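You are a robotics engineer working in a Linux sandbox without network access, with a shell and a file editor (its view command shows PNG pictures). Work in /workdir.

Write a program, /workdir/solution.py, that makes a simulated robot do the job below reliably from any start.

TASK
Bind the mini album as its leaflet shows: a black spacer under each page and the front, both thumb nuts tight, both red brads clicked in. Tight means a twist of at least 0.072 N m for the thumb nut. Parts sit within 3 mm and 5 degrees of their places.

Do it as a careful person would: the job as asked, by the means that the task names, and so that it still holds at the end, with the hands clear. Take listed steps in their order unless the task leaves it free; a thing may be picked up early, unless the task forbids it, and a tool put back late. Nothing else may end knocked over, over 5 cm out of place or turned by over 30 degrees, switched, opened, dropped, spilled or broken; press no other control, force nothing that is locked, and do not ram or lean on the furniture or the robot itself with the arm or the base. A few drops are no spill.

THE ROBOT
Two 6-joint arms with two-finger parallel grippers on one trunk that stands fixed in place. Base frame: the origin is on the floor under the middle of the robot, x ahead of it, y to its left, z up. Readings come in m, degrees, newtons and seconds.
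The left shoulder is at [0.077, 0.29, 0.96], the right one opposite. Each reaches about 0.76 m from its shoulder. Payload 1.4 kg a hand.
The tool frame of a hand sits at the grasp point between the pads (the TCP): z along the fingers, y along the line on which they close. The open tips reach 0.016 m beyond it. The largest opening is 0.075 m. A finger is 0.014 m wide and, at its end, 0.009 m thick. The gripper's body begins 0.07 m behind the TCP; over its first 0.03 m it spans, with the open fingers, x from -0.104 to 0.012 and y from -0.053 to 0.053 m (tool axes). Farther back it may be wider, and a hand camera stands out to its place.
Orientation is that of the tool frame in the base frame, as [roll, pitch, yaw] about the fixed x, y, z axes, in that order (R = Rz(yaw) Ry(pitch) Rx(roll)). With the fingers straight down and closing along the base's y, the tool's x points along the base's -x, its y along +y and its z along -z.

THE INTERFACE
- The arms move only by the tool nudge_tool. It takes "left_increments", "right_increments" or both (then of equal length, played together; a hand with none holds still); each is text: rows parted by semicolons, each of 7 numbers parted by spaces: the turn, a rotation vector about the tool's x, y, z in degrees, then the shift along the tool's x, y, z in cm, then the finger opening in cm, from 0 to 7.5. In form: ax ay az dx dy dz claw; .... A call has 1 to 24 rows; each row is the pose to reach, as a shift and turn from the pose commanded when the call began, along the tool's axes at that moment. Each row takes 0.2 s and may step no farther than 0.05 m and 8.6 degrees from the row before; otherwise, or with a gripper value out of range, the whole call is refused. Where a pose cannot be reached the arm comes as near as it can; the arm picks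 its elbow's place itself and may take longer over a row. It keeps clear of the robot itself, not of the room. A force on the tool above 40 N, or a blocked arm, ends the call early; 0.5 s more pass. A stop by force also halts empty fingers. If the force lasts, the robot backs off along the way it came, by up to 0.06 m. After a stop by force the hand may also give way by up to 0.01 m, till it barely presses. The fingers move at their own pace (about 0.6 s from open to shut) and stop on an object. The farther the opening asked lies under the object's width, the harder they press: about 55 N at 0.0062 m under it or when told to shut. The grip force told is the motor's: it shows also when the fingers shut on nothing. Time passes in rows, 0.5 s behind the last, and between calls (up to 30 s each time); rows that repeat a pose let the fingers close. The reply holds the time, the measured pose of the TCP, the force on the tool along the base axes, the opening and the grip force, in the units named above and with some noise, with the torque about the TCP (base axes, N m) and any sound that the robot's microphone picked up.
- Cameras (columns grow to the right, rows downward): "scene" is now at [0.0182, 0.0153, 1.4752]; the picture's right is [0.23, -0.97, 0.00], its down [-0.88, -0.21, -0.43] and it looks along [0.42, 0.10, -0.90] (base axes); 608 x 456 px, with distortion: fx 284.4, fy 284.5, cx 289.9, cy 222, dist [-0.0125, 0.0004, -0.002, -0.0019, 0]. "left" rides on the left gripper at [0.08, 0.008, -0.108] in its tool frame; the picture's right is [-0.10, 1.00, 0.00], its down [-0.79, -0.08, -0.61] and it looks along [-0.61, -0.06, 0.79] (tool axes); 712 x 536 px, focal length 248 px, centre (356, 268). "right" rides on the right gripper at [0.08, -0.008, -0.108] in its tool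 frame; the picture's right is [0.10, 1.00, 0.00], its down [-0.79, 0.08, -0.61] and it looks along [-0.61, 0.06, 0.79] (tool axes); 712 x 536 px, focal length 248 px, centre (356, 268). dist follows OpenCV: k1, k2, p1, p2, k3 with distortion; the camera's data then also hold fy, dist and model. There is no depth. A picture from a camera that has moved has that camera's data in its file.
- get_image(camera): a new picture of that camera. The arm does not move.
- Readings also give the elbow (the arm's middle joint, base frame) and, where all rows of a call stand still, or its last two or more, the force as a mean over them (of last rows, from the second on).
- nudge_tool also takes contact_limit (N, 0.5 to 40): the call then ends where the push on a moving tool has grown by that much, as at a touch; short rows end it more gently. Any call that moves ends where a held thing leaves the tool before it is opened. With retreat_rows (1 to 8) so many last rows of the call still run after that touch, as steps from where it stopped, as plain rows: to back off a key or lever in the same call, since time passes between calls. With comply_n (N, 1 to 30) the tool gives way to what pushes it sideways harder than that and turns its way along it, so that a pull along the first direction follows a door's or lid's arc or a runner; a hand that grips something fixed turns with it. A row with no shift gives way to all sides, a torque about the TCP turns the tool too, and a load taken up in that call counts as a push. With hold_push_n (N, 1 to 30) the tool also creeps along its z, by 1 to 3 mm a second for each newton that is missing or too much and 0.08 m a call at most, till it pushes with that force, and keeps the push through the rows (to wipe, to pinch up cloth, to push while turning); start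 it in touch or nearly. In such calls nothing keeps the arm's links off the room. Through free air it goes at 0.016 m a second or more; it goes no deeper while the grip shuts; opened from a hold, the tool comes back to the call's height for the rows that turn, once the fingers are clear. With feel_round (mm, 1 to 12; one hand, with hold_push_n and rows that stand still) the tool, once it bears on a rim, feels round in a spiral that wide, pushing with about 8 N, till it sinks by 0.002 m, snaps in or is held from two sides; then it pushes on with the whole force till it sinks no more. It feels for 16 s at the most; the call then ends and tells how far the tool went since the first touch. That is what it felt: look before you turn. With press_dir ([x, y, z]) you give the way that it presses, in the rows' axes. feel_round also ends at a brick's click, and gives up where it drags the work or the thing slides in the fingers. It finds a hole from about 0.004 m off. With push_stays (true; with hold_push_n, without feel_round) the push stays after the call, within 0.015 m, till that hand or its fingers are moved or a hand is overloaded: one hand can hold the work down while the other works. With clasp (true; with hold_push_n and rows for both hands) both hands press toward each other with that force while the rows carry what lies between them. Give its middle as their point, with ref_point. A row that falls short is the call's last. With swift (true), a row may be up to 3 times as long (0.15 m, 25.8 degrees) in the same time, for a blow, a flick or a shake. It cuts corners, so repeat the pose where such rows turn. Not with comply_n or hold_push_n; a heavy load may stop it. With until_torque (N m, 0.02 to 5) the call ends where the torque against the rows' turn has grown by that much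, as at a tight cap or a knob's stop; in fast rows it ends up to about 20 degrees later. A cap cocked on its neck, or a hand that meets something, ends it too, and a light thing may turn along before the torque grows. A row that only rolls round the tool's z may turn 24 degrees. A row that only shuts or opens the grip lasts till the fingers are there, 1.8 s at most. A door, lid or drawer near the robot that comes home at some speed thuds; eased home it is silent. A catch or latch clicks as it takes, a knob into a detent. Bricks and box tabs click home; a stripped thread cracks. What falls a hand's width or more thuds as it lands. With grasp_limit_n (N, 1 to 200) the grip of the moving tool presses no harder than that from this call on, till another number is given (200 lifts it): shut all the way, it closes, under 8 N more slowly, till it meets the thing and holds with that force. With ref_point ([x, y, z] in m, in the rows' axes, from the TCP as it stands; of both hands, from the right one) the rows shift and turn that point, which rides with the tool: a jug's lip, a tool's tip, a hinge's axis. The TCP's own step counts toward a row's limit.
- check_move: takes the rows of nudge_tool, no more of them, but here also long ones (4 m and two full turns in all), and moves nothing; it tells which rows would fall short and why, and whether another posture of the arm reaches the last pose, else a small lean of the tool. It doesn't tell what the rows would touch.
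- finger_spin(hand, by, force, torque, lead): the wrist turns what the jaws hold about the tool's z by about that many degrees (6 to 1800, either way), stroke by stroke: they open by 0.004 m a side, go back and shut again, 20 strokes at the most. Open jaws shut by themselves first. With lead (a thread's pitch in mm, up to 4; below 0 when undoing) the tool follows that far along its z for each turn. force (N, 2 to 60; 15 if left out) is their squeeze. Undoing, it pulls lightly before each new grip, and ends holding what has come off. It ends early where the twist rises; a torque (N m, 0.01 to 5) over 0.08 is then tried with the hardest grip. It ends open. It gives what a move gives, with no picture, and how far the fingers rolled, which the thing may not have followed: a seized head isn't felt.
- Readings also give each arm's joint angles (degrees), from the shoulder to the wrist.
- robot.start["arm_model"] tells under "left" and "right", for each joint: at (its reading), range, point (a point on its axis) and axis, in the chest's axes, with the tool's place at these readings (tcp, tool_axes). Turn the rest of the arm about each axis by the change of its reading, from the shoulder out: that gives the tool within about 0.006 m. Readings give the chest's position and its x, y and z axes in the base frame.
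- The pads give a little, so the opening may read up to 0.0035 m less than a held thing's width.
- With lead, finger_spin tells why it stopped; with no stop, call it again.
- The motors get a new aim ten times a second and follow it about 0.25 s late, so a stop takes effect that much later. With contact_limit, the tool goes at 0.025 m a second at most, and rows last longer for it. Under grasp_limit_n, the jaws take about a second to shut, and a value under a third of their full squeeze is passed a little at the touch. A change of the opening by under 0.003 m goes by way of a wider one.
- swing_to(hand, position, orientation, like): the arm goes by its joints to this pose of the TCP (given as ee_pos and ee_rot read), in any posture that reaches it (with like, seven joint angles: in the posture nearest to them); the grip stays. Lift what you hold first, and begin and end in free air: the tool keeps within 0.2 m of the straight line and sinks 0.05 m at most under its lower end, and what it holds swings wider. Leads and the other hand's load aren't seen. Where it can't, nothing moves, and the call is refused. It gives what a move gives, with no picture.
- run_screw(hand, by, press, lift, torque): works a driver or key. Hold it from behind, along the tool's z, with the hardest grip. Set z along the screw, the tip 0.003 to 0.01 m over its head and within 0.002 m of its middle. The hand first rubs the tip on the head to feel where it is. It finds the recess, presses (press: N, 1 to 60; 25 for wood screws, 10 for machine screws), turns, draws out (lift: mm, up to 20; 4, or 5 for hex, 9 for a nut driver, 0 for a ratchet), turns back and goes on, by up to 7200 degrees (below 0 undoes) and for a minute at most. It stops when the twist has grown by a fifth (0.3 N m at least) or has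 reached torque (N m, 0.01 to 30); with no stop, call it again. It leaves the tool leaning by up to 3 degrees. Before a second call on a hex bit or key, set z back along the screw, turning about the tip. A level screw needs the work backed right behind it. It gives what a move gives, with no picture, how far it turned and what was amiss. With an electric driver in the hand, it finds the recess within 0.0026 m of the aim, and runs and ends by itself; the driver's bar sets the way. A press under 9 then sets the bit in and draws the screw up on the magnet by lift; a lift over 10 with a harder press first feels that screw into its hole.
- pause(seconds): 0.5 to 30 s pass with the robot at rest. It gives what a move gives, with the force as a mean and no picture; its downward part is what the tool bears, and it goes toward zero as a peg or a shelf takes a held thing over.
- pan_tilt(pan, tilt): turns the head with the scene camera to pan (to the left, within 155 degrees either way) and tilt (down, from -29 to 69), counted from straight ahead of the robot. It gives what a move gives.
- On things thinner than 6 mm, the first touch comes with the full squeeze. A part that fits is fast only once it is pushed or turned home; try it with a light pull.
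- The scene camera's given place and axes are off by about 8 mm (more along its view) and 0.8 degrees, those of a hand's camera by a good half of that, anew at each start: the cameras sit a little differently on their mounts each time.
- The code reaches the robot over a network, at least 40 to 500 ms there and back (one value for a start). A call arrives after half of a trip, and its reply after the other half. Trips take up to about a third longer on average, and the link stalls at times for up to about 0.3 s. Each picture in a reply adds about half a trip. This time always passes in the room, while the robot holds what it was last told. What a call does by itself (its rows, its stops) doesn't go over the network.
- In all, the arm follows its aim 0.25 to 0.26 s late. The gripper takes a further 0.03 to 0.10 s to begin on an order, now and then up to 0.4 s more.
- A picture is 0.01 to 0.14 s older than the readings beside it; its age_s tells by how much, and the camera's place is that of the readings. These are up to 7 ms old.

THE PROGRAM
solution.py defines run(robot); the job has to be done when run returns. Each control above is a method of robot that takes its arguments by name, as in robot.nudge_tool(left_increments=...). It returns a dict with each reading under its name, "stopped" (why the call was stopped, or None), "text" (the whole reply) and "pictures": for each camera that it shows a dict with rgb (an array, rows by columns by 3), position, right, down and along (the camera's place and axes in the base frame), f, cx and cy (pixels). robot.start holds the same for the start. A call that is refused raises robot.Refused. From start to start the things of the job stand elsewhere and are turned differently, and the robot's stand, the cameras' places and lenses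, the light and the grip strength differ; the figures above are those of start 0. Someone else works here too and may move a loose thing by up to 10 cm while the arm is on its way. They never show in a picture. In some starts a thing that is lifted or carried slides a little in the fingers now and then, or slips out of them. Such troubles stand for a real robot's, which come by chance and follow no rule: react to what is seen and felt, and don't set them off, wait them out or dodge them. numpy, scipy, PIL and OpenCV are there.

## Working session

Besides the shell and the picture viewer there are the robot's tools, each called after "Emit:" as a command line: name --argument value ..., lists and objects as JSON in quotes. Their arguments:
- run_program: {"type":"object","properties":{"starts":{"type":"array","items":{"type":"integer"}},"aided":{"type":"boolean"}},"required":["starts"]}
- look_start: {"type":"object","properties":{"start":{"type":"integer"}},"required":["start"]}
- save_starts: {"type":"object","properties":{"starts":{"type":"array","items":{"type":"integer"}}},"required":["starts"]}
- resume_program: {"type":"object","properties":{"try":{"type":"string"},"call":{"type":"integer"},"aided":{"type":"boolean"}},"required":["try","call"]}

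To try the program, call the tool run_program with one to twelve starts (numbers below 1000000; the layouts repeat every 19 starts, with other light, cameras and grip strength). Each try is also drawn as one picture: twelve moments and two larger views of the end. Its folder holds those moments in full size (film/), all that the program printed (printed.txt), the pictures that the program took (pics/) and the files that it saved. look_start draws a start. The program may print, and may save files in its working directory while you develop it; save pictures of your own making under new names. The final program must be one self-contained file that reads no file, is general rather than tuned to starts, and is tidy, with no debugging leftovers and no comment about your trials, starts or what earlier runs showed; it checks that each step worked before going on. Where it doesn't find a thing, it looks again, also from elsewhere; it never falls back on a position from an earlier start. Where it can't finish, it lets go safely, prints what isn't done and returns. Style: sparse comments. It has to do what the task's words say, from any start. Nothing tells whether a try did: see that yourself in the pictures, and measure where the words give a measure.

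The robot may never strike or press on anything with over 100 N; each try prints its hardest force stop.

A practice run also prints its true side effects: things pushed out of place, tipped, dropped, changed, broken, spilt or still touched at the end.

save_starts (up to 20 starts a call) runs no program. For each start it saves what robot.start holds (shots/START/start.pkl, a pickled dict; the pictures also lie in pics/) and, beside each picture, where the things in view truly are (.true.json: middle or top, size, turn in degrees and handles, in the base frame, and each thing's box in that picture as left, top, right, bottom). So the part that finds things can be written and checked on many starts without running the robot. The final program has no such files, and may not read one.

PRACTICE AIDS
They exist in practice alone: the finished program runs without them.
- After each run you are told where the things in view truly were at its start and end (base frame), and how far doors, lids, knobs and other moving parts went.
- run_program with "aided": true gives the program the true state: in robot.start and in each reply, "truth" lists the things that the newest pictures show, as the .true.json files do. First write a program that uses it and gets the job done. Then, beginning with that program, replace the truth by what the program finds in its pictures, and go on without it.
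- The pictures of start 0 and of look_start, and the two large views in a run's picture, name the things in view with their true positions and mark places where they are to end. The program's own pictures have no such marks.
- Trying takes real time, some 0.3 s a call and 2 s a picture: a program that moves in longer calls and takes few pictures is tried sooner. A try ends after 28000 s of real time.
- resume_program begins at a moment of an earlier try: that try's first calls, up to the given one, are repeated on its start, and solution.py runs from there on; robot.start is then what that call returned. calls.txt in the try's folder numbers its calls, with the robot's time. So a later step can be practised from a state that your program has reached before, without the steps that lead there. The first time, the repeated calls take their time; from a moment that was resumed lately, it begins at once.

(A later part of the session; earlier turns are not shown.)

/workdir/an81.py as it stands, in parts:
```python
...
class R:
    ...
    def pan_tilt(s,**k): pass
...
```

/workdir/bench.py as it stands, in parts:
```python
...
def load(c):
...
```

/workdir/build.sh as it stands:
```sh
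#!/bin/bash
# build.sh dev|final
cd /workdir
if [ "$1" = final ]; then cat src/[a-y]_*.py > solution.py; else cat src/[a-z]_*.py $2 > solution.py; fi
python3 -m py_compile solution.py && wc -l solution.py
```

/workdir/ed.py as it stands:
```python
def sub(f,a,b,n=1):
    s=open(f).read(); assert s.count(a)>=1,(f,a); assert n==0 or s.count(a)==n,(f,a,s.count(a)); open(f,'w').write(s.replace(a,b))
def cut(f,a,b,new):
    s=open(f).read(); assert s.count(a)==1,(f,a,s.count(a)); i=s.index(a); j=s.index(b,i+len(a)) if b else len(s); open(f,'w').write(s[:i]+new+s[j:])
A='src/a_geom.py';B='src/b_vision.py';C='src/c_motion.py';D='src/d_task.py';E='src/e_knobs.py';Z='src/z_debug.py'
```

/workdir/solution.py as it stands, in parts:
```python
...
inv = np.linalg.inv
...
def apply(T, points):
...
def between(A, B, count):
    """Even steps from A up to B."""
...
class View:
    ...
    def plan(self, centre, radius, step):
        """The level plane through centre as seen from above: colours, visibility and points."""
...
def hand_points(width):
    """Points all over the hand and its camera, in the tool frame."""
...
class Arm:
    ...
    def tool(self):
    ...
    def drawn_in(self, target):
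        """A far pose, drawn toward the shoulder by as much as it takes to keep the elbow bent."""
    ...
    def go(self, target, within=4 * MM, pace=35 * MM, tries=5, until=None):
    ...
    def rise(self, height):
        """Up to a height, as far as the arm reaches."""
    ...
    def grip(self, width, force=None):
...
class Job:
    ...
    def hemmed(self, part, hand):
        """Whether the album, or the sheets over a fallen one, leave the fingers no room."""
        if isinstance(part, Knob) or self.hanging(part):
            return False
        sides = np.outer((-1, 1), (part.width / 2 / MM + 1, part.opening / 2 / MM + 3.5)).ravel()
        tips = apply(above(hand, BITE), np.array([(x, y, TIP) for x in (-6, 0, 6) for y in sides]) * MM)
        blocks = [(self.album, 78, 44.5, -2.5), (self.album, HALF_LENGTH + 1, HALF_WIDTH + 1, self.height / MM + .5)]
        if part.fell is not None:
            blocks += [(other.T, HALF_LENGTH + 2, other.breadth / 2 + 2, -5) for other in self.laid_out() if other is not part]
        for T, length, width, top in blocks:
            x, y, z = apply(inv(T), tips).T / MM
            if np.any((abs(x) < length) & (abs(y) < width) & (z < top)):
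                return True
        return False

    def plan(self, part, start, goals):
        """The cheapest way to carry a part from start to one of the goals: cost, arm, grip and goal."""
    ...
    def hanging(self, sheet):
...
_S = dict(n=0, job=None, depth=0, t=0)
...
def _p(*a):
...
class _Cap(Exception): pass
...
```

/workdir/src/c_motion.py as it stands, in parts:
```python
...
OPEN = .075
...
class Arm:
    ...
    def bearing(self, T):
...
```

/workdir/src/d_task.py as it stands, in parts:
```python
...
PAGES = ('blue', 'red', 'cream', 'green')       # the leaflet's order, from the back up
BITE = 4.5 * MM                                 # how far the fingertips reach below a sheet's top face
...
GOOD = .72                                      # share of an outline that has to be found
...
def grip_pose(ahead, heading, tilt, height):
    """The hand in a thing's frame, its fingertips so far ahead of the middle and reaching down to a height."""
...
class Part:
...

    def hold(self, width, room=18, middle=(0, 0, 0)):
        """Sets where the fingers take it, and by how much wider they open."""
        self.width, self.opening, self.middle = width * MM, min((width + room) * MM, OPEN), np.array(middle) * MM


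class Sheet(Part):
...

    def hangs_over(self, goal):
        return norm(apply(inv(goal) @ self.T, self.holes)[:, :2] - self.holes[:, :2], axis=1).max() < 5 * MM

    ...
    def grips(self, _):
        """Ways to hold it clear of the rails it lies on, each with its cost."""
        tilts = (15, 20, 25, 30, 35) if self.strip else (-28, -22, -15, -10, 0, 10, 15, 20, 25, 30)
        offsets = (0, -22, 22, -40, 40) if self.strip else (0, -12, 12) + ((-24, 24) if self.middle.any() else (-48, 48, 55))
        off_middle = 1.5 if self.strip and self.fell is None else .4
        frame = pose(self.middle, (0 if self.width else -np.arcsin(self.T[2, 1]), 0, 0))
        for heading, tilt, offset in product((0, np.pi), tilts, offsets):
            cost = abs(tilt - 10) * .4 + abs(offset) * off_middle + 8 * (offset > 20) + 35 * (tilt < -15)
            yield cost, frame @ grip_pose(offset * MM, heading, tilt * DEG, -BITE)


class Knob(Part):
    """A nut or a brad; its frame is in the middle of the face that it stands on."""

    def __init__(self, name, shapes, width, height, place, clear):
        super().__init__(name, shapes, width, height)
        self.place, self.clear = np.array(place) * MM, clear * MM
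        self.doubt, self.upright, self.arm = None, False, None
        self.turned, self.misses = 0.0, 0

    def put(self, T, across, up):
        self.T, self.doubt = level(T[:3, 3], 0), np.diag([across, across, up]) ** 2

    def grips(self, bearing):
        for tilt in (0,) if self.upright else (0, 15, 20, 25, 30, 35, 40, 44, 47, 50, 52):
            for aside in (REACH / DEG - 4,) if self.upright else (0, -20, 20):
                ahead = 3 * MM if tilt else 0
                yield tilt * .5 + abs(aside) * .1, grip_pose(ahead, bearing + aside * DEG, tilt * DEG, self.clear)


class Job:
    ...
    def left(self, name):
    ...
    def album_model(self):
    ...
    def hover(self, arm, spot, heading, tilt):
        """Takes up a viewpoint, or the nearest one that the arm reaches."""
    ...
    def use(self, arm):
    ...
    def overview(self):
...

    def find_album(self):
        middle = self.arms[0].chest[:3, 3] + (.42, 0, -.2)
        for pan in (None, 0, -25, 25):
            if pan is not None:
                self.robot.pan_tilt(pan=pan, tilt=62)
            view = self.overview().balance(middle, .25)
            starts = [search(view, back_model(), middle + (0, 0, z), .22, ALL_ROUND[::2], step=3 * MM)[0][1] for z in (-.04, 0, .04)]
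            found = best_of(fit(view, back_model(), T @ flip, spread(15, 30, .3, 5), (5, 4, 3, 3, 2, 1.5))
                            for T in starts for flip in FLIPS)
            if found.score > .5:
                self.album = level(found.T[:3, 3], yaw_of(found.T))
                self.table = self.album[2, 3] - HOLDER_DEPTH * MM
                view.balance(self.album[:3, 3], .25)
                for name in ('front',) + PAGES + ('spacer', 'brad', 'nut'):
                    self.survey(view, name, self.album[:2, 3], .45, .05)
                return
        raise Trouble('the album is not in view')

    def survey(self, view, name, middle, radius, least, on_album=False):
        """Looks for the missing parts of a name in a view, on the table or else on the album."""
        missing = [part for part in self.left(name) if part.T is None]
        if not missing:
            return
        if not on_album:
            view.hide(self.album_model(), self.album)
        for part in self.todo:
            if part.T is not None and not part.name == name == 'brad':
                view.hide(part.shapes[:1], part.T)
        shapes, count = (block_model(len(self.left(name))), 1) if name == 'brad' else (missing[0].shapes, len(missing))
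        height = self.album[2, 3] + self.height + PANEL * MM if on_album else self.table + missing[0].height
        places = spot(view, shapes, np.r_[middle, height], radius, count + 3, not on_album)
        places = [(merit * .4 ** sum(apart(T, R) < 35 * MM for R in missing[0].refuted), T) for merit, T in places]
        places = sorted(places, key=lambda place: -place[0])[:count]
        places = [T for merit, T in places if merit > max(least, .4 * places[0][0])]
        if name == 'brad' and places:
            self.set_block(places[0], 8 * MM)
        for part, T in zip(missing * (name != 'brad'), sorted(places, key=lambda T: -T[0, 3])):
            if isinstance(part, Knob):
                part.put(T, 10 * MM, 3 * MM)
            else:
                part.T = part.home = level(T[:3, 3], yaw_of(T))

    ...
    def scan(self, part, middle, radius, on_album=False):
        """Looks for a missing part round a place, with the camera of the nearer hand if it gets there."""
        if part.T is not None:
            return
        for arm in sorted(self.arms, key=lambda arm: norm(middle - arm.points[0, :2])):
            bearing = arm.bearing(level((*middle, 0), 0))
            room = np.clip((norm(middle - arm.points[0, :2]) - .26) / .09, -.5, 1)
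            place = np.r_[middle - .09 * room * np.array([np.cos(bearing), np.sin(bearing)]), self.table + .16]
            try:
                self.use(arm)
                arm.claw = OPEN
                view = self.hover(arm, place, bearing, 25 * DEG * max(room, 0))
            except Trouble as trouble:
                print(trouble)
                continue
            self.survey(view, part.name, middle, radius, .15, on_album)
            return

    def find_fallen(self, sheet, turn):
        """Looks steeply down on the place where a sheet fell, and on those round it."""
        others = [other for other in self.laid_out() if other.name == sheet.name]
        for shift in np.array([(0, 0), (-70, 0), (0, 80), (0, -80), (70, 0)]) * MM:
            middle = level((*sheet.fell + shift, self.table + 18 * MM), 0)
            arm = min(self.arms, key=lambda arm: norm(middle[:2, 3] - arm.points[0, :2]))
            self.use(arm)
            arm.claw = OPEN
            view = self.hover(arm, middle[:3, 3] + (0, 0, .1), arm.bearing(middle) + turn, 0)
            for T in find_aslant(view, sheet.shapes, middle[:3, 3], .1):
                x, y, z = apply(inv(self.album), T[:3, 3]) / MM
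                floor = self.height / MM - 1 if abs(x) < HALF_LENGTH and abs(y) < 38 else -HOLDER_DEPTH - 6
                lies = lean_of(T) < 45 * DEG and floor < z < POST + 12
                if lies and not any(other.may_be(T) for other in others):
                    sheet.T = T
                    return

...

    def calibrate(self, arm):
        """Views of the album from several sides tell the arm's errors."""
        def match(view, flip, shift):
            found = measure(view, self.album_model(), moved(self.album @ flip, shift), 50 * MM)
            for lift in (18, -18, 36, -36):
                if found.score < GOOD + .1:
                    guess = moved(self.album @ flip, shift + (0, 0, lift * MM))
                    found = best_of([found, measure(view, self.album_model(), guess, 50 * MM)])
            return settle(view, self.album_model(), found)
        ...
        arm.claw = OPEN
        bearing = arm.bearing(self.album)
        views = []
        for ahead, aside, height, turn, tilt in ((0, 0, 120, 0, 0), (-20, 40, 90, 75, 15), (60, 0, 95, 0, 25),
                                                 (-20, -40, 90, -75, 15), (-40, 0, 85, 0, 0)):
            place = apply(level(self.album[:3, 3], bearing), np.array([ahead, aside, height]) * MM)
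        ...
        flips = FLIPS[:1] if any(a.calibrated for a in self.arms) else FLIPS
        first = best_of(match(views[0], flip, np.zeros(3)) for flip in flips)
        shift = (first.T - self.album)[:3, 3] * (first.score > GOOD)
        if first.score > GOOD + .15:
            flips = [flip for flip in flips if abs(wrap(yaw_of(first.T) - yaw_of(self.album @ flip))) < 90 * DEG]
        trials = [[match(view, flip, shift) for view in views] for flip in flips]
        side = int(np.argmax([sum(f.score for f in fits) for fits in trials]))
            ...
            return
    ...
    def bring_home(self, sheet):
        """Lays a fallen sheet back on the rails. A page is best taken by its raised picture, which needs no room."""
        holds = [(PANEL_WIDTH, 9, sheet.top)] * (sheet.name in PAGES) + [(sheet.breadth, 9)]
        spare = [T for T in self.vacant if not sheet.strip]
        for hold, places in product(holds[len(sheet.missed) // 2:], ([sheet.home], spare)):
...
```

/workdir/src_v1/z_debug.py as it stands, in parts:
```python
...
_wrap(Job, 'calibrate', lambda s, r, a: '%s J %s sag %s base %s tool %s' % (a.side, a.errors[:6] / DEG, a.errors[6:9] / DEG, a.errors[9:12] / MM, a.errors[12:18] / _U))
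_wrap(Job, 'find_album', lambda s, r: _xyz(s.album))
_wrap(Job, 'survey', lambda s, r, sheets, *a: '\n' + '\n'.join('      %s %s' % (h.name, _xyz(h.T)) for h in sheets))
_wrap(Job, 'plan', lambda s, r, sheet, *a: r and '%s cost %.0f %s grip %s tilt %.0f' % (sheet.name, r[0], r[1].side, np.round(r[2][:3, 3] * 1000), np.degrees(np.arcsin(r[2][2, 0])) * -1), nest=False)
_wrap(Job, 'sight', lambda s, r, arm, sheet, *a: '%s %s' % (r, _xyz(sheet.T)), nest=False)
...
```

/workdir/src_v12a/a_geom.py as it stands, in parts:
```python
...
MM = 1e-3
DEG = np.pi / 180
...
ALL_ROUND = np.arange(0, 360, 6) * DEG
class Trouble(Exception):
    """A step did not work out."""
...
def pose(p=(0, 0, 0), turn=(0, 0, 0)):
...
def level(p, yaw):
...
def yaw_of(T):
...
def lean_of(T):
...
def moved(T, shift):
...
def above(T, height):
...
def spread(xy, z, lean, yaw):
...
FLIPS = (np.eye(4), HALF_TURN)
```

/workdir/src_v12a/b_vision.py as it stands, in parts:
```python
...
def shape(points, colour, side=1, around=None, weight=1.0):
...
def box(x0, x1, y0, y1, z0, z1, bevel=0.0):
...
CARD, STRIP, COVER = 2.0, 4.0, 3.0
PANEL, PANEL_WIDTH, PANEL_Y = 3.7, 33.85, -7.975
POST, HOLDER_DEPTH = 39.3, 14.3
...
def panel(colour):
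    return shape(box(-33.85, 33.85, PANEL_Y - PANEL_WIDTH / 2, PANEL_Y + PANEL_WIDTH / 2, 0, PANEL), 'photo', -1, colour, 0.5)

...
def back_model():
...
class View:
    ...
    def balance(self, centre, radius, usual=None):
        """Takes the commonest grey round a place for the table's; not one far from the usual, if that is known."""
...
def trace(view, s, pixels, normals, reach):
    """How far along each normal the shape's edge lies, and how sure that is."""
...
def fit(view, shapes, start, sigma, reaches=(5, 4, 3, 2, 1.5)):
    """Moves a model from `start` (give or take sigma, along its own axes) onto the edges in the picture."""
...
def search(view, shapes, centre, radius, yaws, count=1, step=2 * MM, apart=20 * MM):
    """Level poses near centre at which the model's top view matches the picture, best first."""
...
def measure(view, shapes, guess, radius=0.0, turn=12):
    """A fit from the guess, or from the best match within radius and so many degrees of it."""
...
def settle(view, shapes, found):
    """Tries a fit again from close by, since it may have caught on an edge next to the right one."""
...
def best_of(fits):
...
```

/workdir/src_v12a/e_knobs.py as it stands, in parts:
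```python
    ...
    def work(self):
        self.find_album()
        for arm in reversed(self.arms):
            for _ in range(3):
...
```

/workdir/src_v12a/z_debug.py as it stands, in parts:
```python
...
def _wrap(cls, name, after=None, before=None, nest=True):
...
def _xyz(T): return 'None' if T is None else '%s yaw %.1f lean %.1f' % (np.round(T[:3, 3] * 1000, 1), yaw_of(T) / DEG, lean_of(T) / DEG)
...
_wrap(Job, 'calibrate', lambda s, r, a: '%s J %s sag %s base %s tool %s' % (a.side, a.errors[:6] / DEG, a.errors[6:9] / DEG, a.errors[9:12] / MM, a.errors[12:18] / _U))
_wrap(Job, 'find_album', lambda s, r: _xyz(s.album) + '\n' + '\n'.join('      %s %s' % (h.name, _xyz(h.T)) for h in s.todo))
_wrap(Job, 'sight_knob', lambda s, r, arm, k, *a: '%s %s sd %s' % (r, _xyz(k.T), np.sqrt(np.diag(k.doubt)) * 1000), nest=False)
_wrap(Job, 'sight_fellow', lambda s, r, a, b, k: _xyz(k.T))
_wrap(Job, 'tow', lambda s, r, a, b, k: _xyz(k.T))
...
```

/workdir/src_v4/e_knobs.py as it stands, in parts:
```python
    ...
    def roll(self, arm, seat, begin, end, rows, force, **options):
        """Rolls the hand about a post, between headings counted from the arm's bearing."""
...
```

```bash
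cd /workdir && python3 - <<'E'
import glob,re,numpy as np
Z=[]
for f in glob.glob('runs/0[23]*/trace.txt'):
    s=open(f).read()
    a=re.search(r'find_album -> \[([^\]]*)\]',s);l=re.search(r'learn \[([^\]]*)\]',s)
    if a and l: Z.append((float(a.group(1).split()[2]),float(l.group(1).split()[2])))
Z=np.array(Z);z=Z.sum(1);print(len(z),Z[:,0].std(),z.mean(),z.std(),z.min(),z.max())
E
cat > p20.py <<'E'
from ed import *
cut(D,'''    def find_album(self):''','''    def survey(self''','''    def find_album(self):
        """Gives the overview in which it was found."""
        middle = self.arms[0].chest[:3, 3] + (.42, 0, -.2)
        for pan in (None, 0, -25, 25):
            if pan is not None:
                self.robot.pan_tilt(pan=pan, tilt=62)
            view = self.overview().balance(middle, .25)
            starts = [search(view, back_model(), middle + (0, 0, z), .22, ALL_ROUND[::2], step=3 * MM)[0][1] for z in (-.04, 0, .04)]
            found = best_of(fit(view, back_model(), T @ flip, spread(15, 30, .3, 5), (5, 4, 3, 3, 2, 1.5))
                            for T in starts for flip in FLIPS)
            if found.score > .5:
                self.set_album(found.T)
                return view
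        raise Trouble('the album is not in view')

    def set_album(self, T):
        self.album = level(T[:3, 3], yaw_of(T))
        self.table = self.album[2, 3] - HOLDER_DEPTH * MM

    def plumb(self, eye):
        """The overview tells the album's distance poorly; a hand's camera, from well above, tells it better."""
        for arm in reversed(self.arms):
            with suppress(Trouble):
                self.use(arm)
                view = self.hover(arm, above(self.album, 135 * MM)[:3, 3], arm.bearing(self.album), 0)
                found = best_of(self.match_album(view, self.album @ flip) for flip in FLIPS)
                if found.score > GOOD:
                    ray = self.album[:3, 3] - eye
                    return self.set_album(moved(self.album, ray * (found.T - self.album)[2, 3] / ray[2]))

''')
cut(D,'''    def calibrate(self, arm):''','''        self.use(arm)
        arm.claw = OPEN
        bearing''','''    def match_album(self, view, guess):
        """The album in a view of an arm whose errors are not yet known."""
        model = self.album_model()
        found = measure(view, model, guess, 50 * MM)
        for lift in (18, -18, 36, -36):
            if found.score < GOOD + .1:
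                found = best_of([found, measure(view, model, above(guess, lift * MM), 50 * MM)])
        return settle(view, model, found)

    def calibrate(self, arm):
        """Views of the album from several sides tell the arm's errors."""
''')
sub(D,'''match(views[0], flip, np.zeros(3)) for flip''','''self.match_album(views[0], self.album @ flip) for flip''')
sub(D,'''[[match(view, flip, shift) for view''','''[[self.match_album(view, moved(self.album @ flip, shift)) for view''')
sub(E,'''        self.find_album()
''','''        view = self.find_album()
        self.plumb(view.camera[:3, 3])
        view.balance(self.album[:3, 3], .25)
        for name in ('front',) + PAGES + ('spacer', 'brad', 'nut'):
            self.survey(view, name, self.album[:2, 3], .45, .05)
''')
# a page that leans steeply is taken by the ends of its picture
sub(B,'PANEL, PANEL_WIDTH, PANEL_Y = 3.7, 33.85, -7.975','PANEL, PANEL_LENGTH, PANEL_WIDTH, PANEL_Y = 3.7, 67.7, 33.85, -7.975')
sub(B,'''    return shape(box(-33.85, 33.85, PANEL_Y - PANEL_WIDTH / 2, PANEL_Y + PANEL_WIDTH / 2, 0, PANEL), 'photo', -1, colour, 0.5)''',
'''    x, y = PANEL_LENGTH / 2, PANEL_WIDTH / 2
    return shape(box(-x, x, PANEL_Y - y, PANEL_Y + y, 0, PANEL), 'photo', -1, colour, 0.5)''')
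sub(D,'''    def hold(self, width, room=18, middle=(0, 0, 0)):
        """Sets where the fingers take it, and by how much wider they open."""
        self.width, self.opening, self.middle = width * MM, min((width + room) * MM, OPEN), np.array(middle) * MM
''','''    def hold(self, width, room=18, middle=(0, 0, 0), endwise=False):
        """Sets where the fingers take it, and by how much wider they open."""
        self.width, self.opening = width * MM, min((width + room) * MM, OPEN)
        self.middle, self.endwise = np.array(middle) * MM, endwise
''')
cut(D,'''        tilts = (15, 20, 25, 30, 35) if self.strip''','''

class Knob''','''        tilts = (15, 20, 25, 30, 35) if self.strip else (-28, -22, -15, -10, 0, 10, 15, 20, 25, 30)
        offsets = (0, -22, 22, -40, 40) if self.strip else (0, -12, 12) + ((-24, 24) if self.middle.any() else (-48, 48, 55))
        off_middle = 1.5 if self.strip and self.fell is None else .4
        frame = pose(self.middle, (0 if self.width else -self.roll(), 0, self.endwise * 90 * DEG))
        for heading, tilt, offset in product((0, np.pi), tilts, offsets[:1] if self.endwise else offsets):
            cost = abs(tilt - 10) * .4 + abs(offset) * off_middle + 8 * (offset > 20) + 35 * (tilt < -15)
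            yield cost, frame @ grip_pose(offset * MM, heading, tilt * DEG, -BITE)
''')
sub(D,'''    def hangs_over(self, goal):''','''    def roll(self):
        return np.arcsin(self.T[2, 1])

    def hangs_over(self, goal):''')
sub(D,'''        holds = [(PANEL_WIDTH, 9, sheet.top)] * (sheet.name in PAGES) + [(sheet.breadth, 9)]
''','''        holds = [(sheet.breadth, 9)]
        if sheet.name in PAGES:
            across, endwise = (PANEL_WIDTH, 9, sheet.top), (PANEL_LENGTH, 9, sheet.top, True)
            holds = [endwise, across] if abs(sheet.roll()) > 31 * DEG else [across] + holds
''')
sub(D,'''                lies = lean_of(T) < 45 * DEG and''','''                lies = lean_of(T) < (45 if sheet.strip else 60) * DEG and''')
sub(Z,'''_wrap(Job, 'find_album', lambda s, r: _xyz(s.album) + '\\n' + '\\n'.join('      %s %s' % (h.name, _xyz(h.T)) for h in s.todo))''',
'''_wrap(Job, 'find_album', lambda s, r: _xyz(s.album))
_wrap(Job, 'plumb', lambda s, r, e: _xyz(s.album))
_wrap(Job, 'survey', lambda s, r, v, name, *a: ' | '.join('%s %s' % (h.name, _xyz(h.T)) for h in s.left(name)))''')
E
python3 p20.py && ./build.sh dev && python3 lint.py
```

```text
91 10.561227858195315 761.5552747252749 1.3421438817247957 758.5 766.9300000000001
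2173 solution.py
undefined _patch in _Job
unused globals ['_time']
unknown attrs {'score', 'seen'}
unused methods {'__getattr__'} unused attrs set()
```

```bash
cd /workdir && cat > p21.py <<'E'
from ed import *
sub(D,'''        """Whether the album, or the sheets over a fallen one, leave the fingers no room."""
        if isinstance(part, Knob) or self.hanging(part):
            return False
''','''        """Whether the table, the album or the sheets over a fallen one leave the hand no room."""
        if isinstance(part, Knob) or self.hanging(part):
            return False
        body = hand_points(part.opening)
        if apply(hand, body[body[:, 2] < -25 * MM])[:, 2].min() < self.table + 12 * MM:
            return True
''')
E
python3 p21.py && cat > x10.py <<'E'

def _patch(job, start):
    _S['cap'] = 2000
    rng = np.random.default_rng(int(abs(start['left_ee_pos'][0]) * 1e4 + abs(start['right_ee_pos'][1]) * 1e5))
    order = list(job.todo)
    thread0 = job.thread
    def thread(arm, sheet, goal):
        n = getattr(sheet, 'dropped', 0)
        if n >= dict(cream=1, green=3).get(sheet.name, 0) or job.hanging(sheet): return thread0(arm, sheet, goal)
        sheet.dropped = n + 1
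        arm.rise(job.album[2, 3] + 68 * MM)
        end = moved(goal, job.album[:3, :3] @ (0, -22 * MM, 0)) @ inv(arm.held); end[2, 3] = arm.tool()[2, 3]
        k = (rng.integers(7, 12), 19, rng.integers(6, 10))[n]; arm.go(arm.drawn_in(between(arm.tool(), end, 20)[k]), tries=1)
        arm.grip(sheet.width + 12 * MM); arm.grip(0)
        print('DROP', sheet.name, k, round(_S['t']), end='; '); _p('==== DROP', sheet.name, k)
        raise Trouble('.')
    job.thread = thread
    fit0 = job.fit_part
    def fit_part(part):
        if order.index(part) >= 8: raise _Cap()
        fit0(part)
    job.fit_part = fit_part
    _S['watch'] = ('album back',)
E
./build.sh dev x10.py && cat > an113.py <<'E'
import pickle,numpy as np,time
exec(open('/workdir/solution.py').read().split('# ---- dev only')[0])
class R: 
    start=pickle.load(open('/workdir/shots/0/start.pkl','rb'))
job=Job(R());job.set_album(level((.377,-.026,.76),-45*DEG));job.height=24*MM
g=[p for p in job.todo if p.name=='green'][0];g.home=level((.272,.128,.762),-140*DEG);g.fell=np.zeros(2)
for p,yaw,roll in (((.2998,.022,.7645),-117,36.5),((.3455,-.056,.7676),-46,44),((.287,.025,.766),-98,35),((.4053,-.1283,.762),5,29)):
    g.T=level(p,yaw*DEG)@pose(turn=(roll*DEG,0,0))
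    for hold in ((PANEL_LENGTH,9,g.top,True),(PANEL_WIDTH,9,g.top),(0,4,g.top)):
        g.hold(*hold);t=time.time();w=job.plan(g,g.T,[g.home@f for f in FLIPS])
        print(yaw,hold[0],w and (round(w[0]),w[1].side,np.round((g.T@w[2])[:3,2],2),np.round(w[2][:3,2],2)),round(time.time()-t,1))
E
python3 an113.py
```

```text
2199 solution.py
-117 67.7 (62, 'right', array([ 0.13, -0.07, -0.99]), array([-0.  , -0.47, -0.88])) 0.2
-117 33.85 None 0.9
-117 0 (4, 'right', array([ 0.08,  0.15, -0.98]), array([-0.17, -0.59, -0.79])) 0.1
-46 67.7 (23, 'left', array([ 0.4 ,  0.39, -0.83]), array([-0.  , -0.17, -0.98])) 0.2
-46 33.85 (13, 'left', array([ 0.61,  0.35, -0.71]), array([ 0.17,  0.  , -0.98])) 0.4
-46 0 (8, 'right', array([-0.12,  0.12, -0.98]), array([-0.17, -0.68, -0.71])) 0.1
-98 67.7 None 0.1
-98 33.85 None 0.9
-98 0 (4, 'right', array([ 0.02,  0.17, -0.98]), array([-0.17, -0.56, -0.81])) 0.1
5 67.7 (8, 'right', array([-0.05,  0.63, -0.78]), array([ 0.  ,  0.17, -0.98])) 0.1
5 33.85 (12, 'right', array([ 0.13,  0.49, -0.86]), array([ 0.17,  0.  , -0.98])) 0.4
5 0 (38, 'left', array([ 0.42,  0.04, -0.91]), array([ 0.42, -0.44, -0.79])) 1.8
```

```bash
cd /workdir && ls && cat build.sh && wc -l src/*.py solution.py && cat x10.py
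```

```text
P.pkl
__pycache__
an1.py
an10.py
an100.py
an101.py
an102.py
an103.py
an104.py
an105.py
an106.py
an11.py
an110.py
an111.py
an112.py
an113.py
an12.py
an13.py
an14.py
an15.py
an16.py
an17.py
an18.py
an19.py
an2.py
an20.py
an21.py
an22.py
an23.py
an24.py
an25.py
an3.py
an30.npz
an30.py
an31.py
an32.py
an33.py
an34.py
an35.py
an36.py
an37.py
an38.py
an39.py
an4.py
an40.py
an41.py
an42.py
an43.py
an44.py
an45.py
an46.py
an47.py
an48.py
an49.py
an5.py
an50.py
an51.py
an52.py
an53.py
an54.py
an55.py
an56.py
an57.py
an58.py
an59.py
an6.py
an60.py
an61.py
an62.py
an63.py
an64.py
an65.py
an66.py
an67.py
an68.py
an69.py
an7.py
an70.py
an8.py
an80.py
an81.py
an82.py
an83.py
an9.py
an90.py
an91.py
an92.py
an93.py
bench.py
bt.sh
build.sh
cal.pkl
cases.pkl
cases2.pkl
dims.py
dr.sh
dv.sh
ed.py
final_v10.py
kin.py
lib.py
lint.py
mont.py
nt.sh
ov.py
p1.py
p10.py
p11.py
p12.py
p13.py
p14.py
p15.py
p16.py
p17.py
p18.py
p19.py
p2.py
p20.py
p21.py
p3.py
p4.py
p5.py
p6.py
p7.py
p8.py
p9.py
pics
r65.pkl
replay.py
res.sh
runs
scenes.py
shots
solution.py
src
src_v1
src_v10
src_v11a
src_v11b
src_v11c
src_v12a
src_v2
src_v3
src_v4
src_v5
src_v6
src_v7
src_v8
src_v9
st.sh
start0
tr.sh
v
x1.py
x10.py
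x2.py
x3.py
x4.py
x5.py
x6.py
x7.py
x8.py
x9.py
xs.py
#!/bin/bash
# build.sh dev|final
cd /workdir
if [ "$1" = final ]; then cat src/[a-y]_*.py > solution.py; else cat src/[a-z]_*.py $2 > solution.py; fi
python3 -m py_compile solution.py && wc -l solution.py
    95 src/a_geom.py
   436 src/b_vision.py
   316 src/c_motion.py
   764 src/d_task.py
   381 src/e_knobs.py
   184 src/z_debug.py
  2199 solution.py
  4375 total

def _patch(job, start):
    _S['cap'] = 2000
    rng = np.random.default_rng(int(abs(start['left_ee_pos'][0]) * 1e4 + abs(start['right_ee_pos'][1]) * 1e5))
    order = list(job.todo)
    thread0 = job.thread
    def thread(arm, sheet, goal):
        n = getattr(sheet, 'dropped', 0)
        if n >= dict(cream=1, green=3).get(sheet.name, 0) or job.hanging(sheet): return thread0(arm, sheet, goal)
        sheet.dropped = n + 1
        arm.rise(job.album[2, 3] + 68 * MM)
        end = moved(goal, job.album[:3, :3] @ (0, -22 * MM, 0)) @ inv(arm.held); end[2, 3] = arm.tool()[2, 3]
        k = (rng.integers(7, 12), 19, rng.integers(6, 10))[n]; arm.go(arm.drawn_in(between(arm.tool(), end, 20)[k]), tries=1)
        arm.grip(sheet.width + 12 * MM); arm.grip(0)
        print('DROP', sheet.name, k, round(_S['t']), end='; '); _p('==== DROP', sheet.name, k)
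        raise Trouble('.')
    job.thread = thread
    fit0 = job.fit_part
    def fit_part(part):
        if order.index(part) >= 8: raise _Cap()
        fit0(part)
    job.fit_part = fit_part
    _S['watch'] = ('album back',)
```

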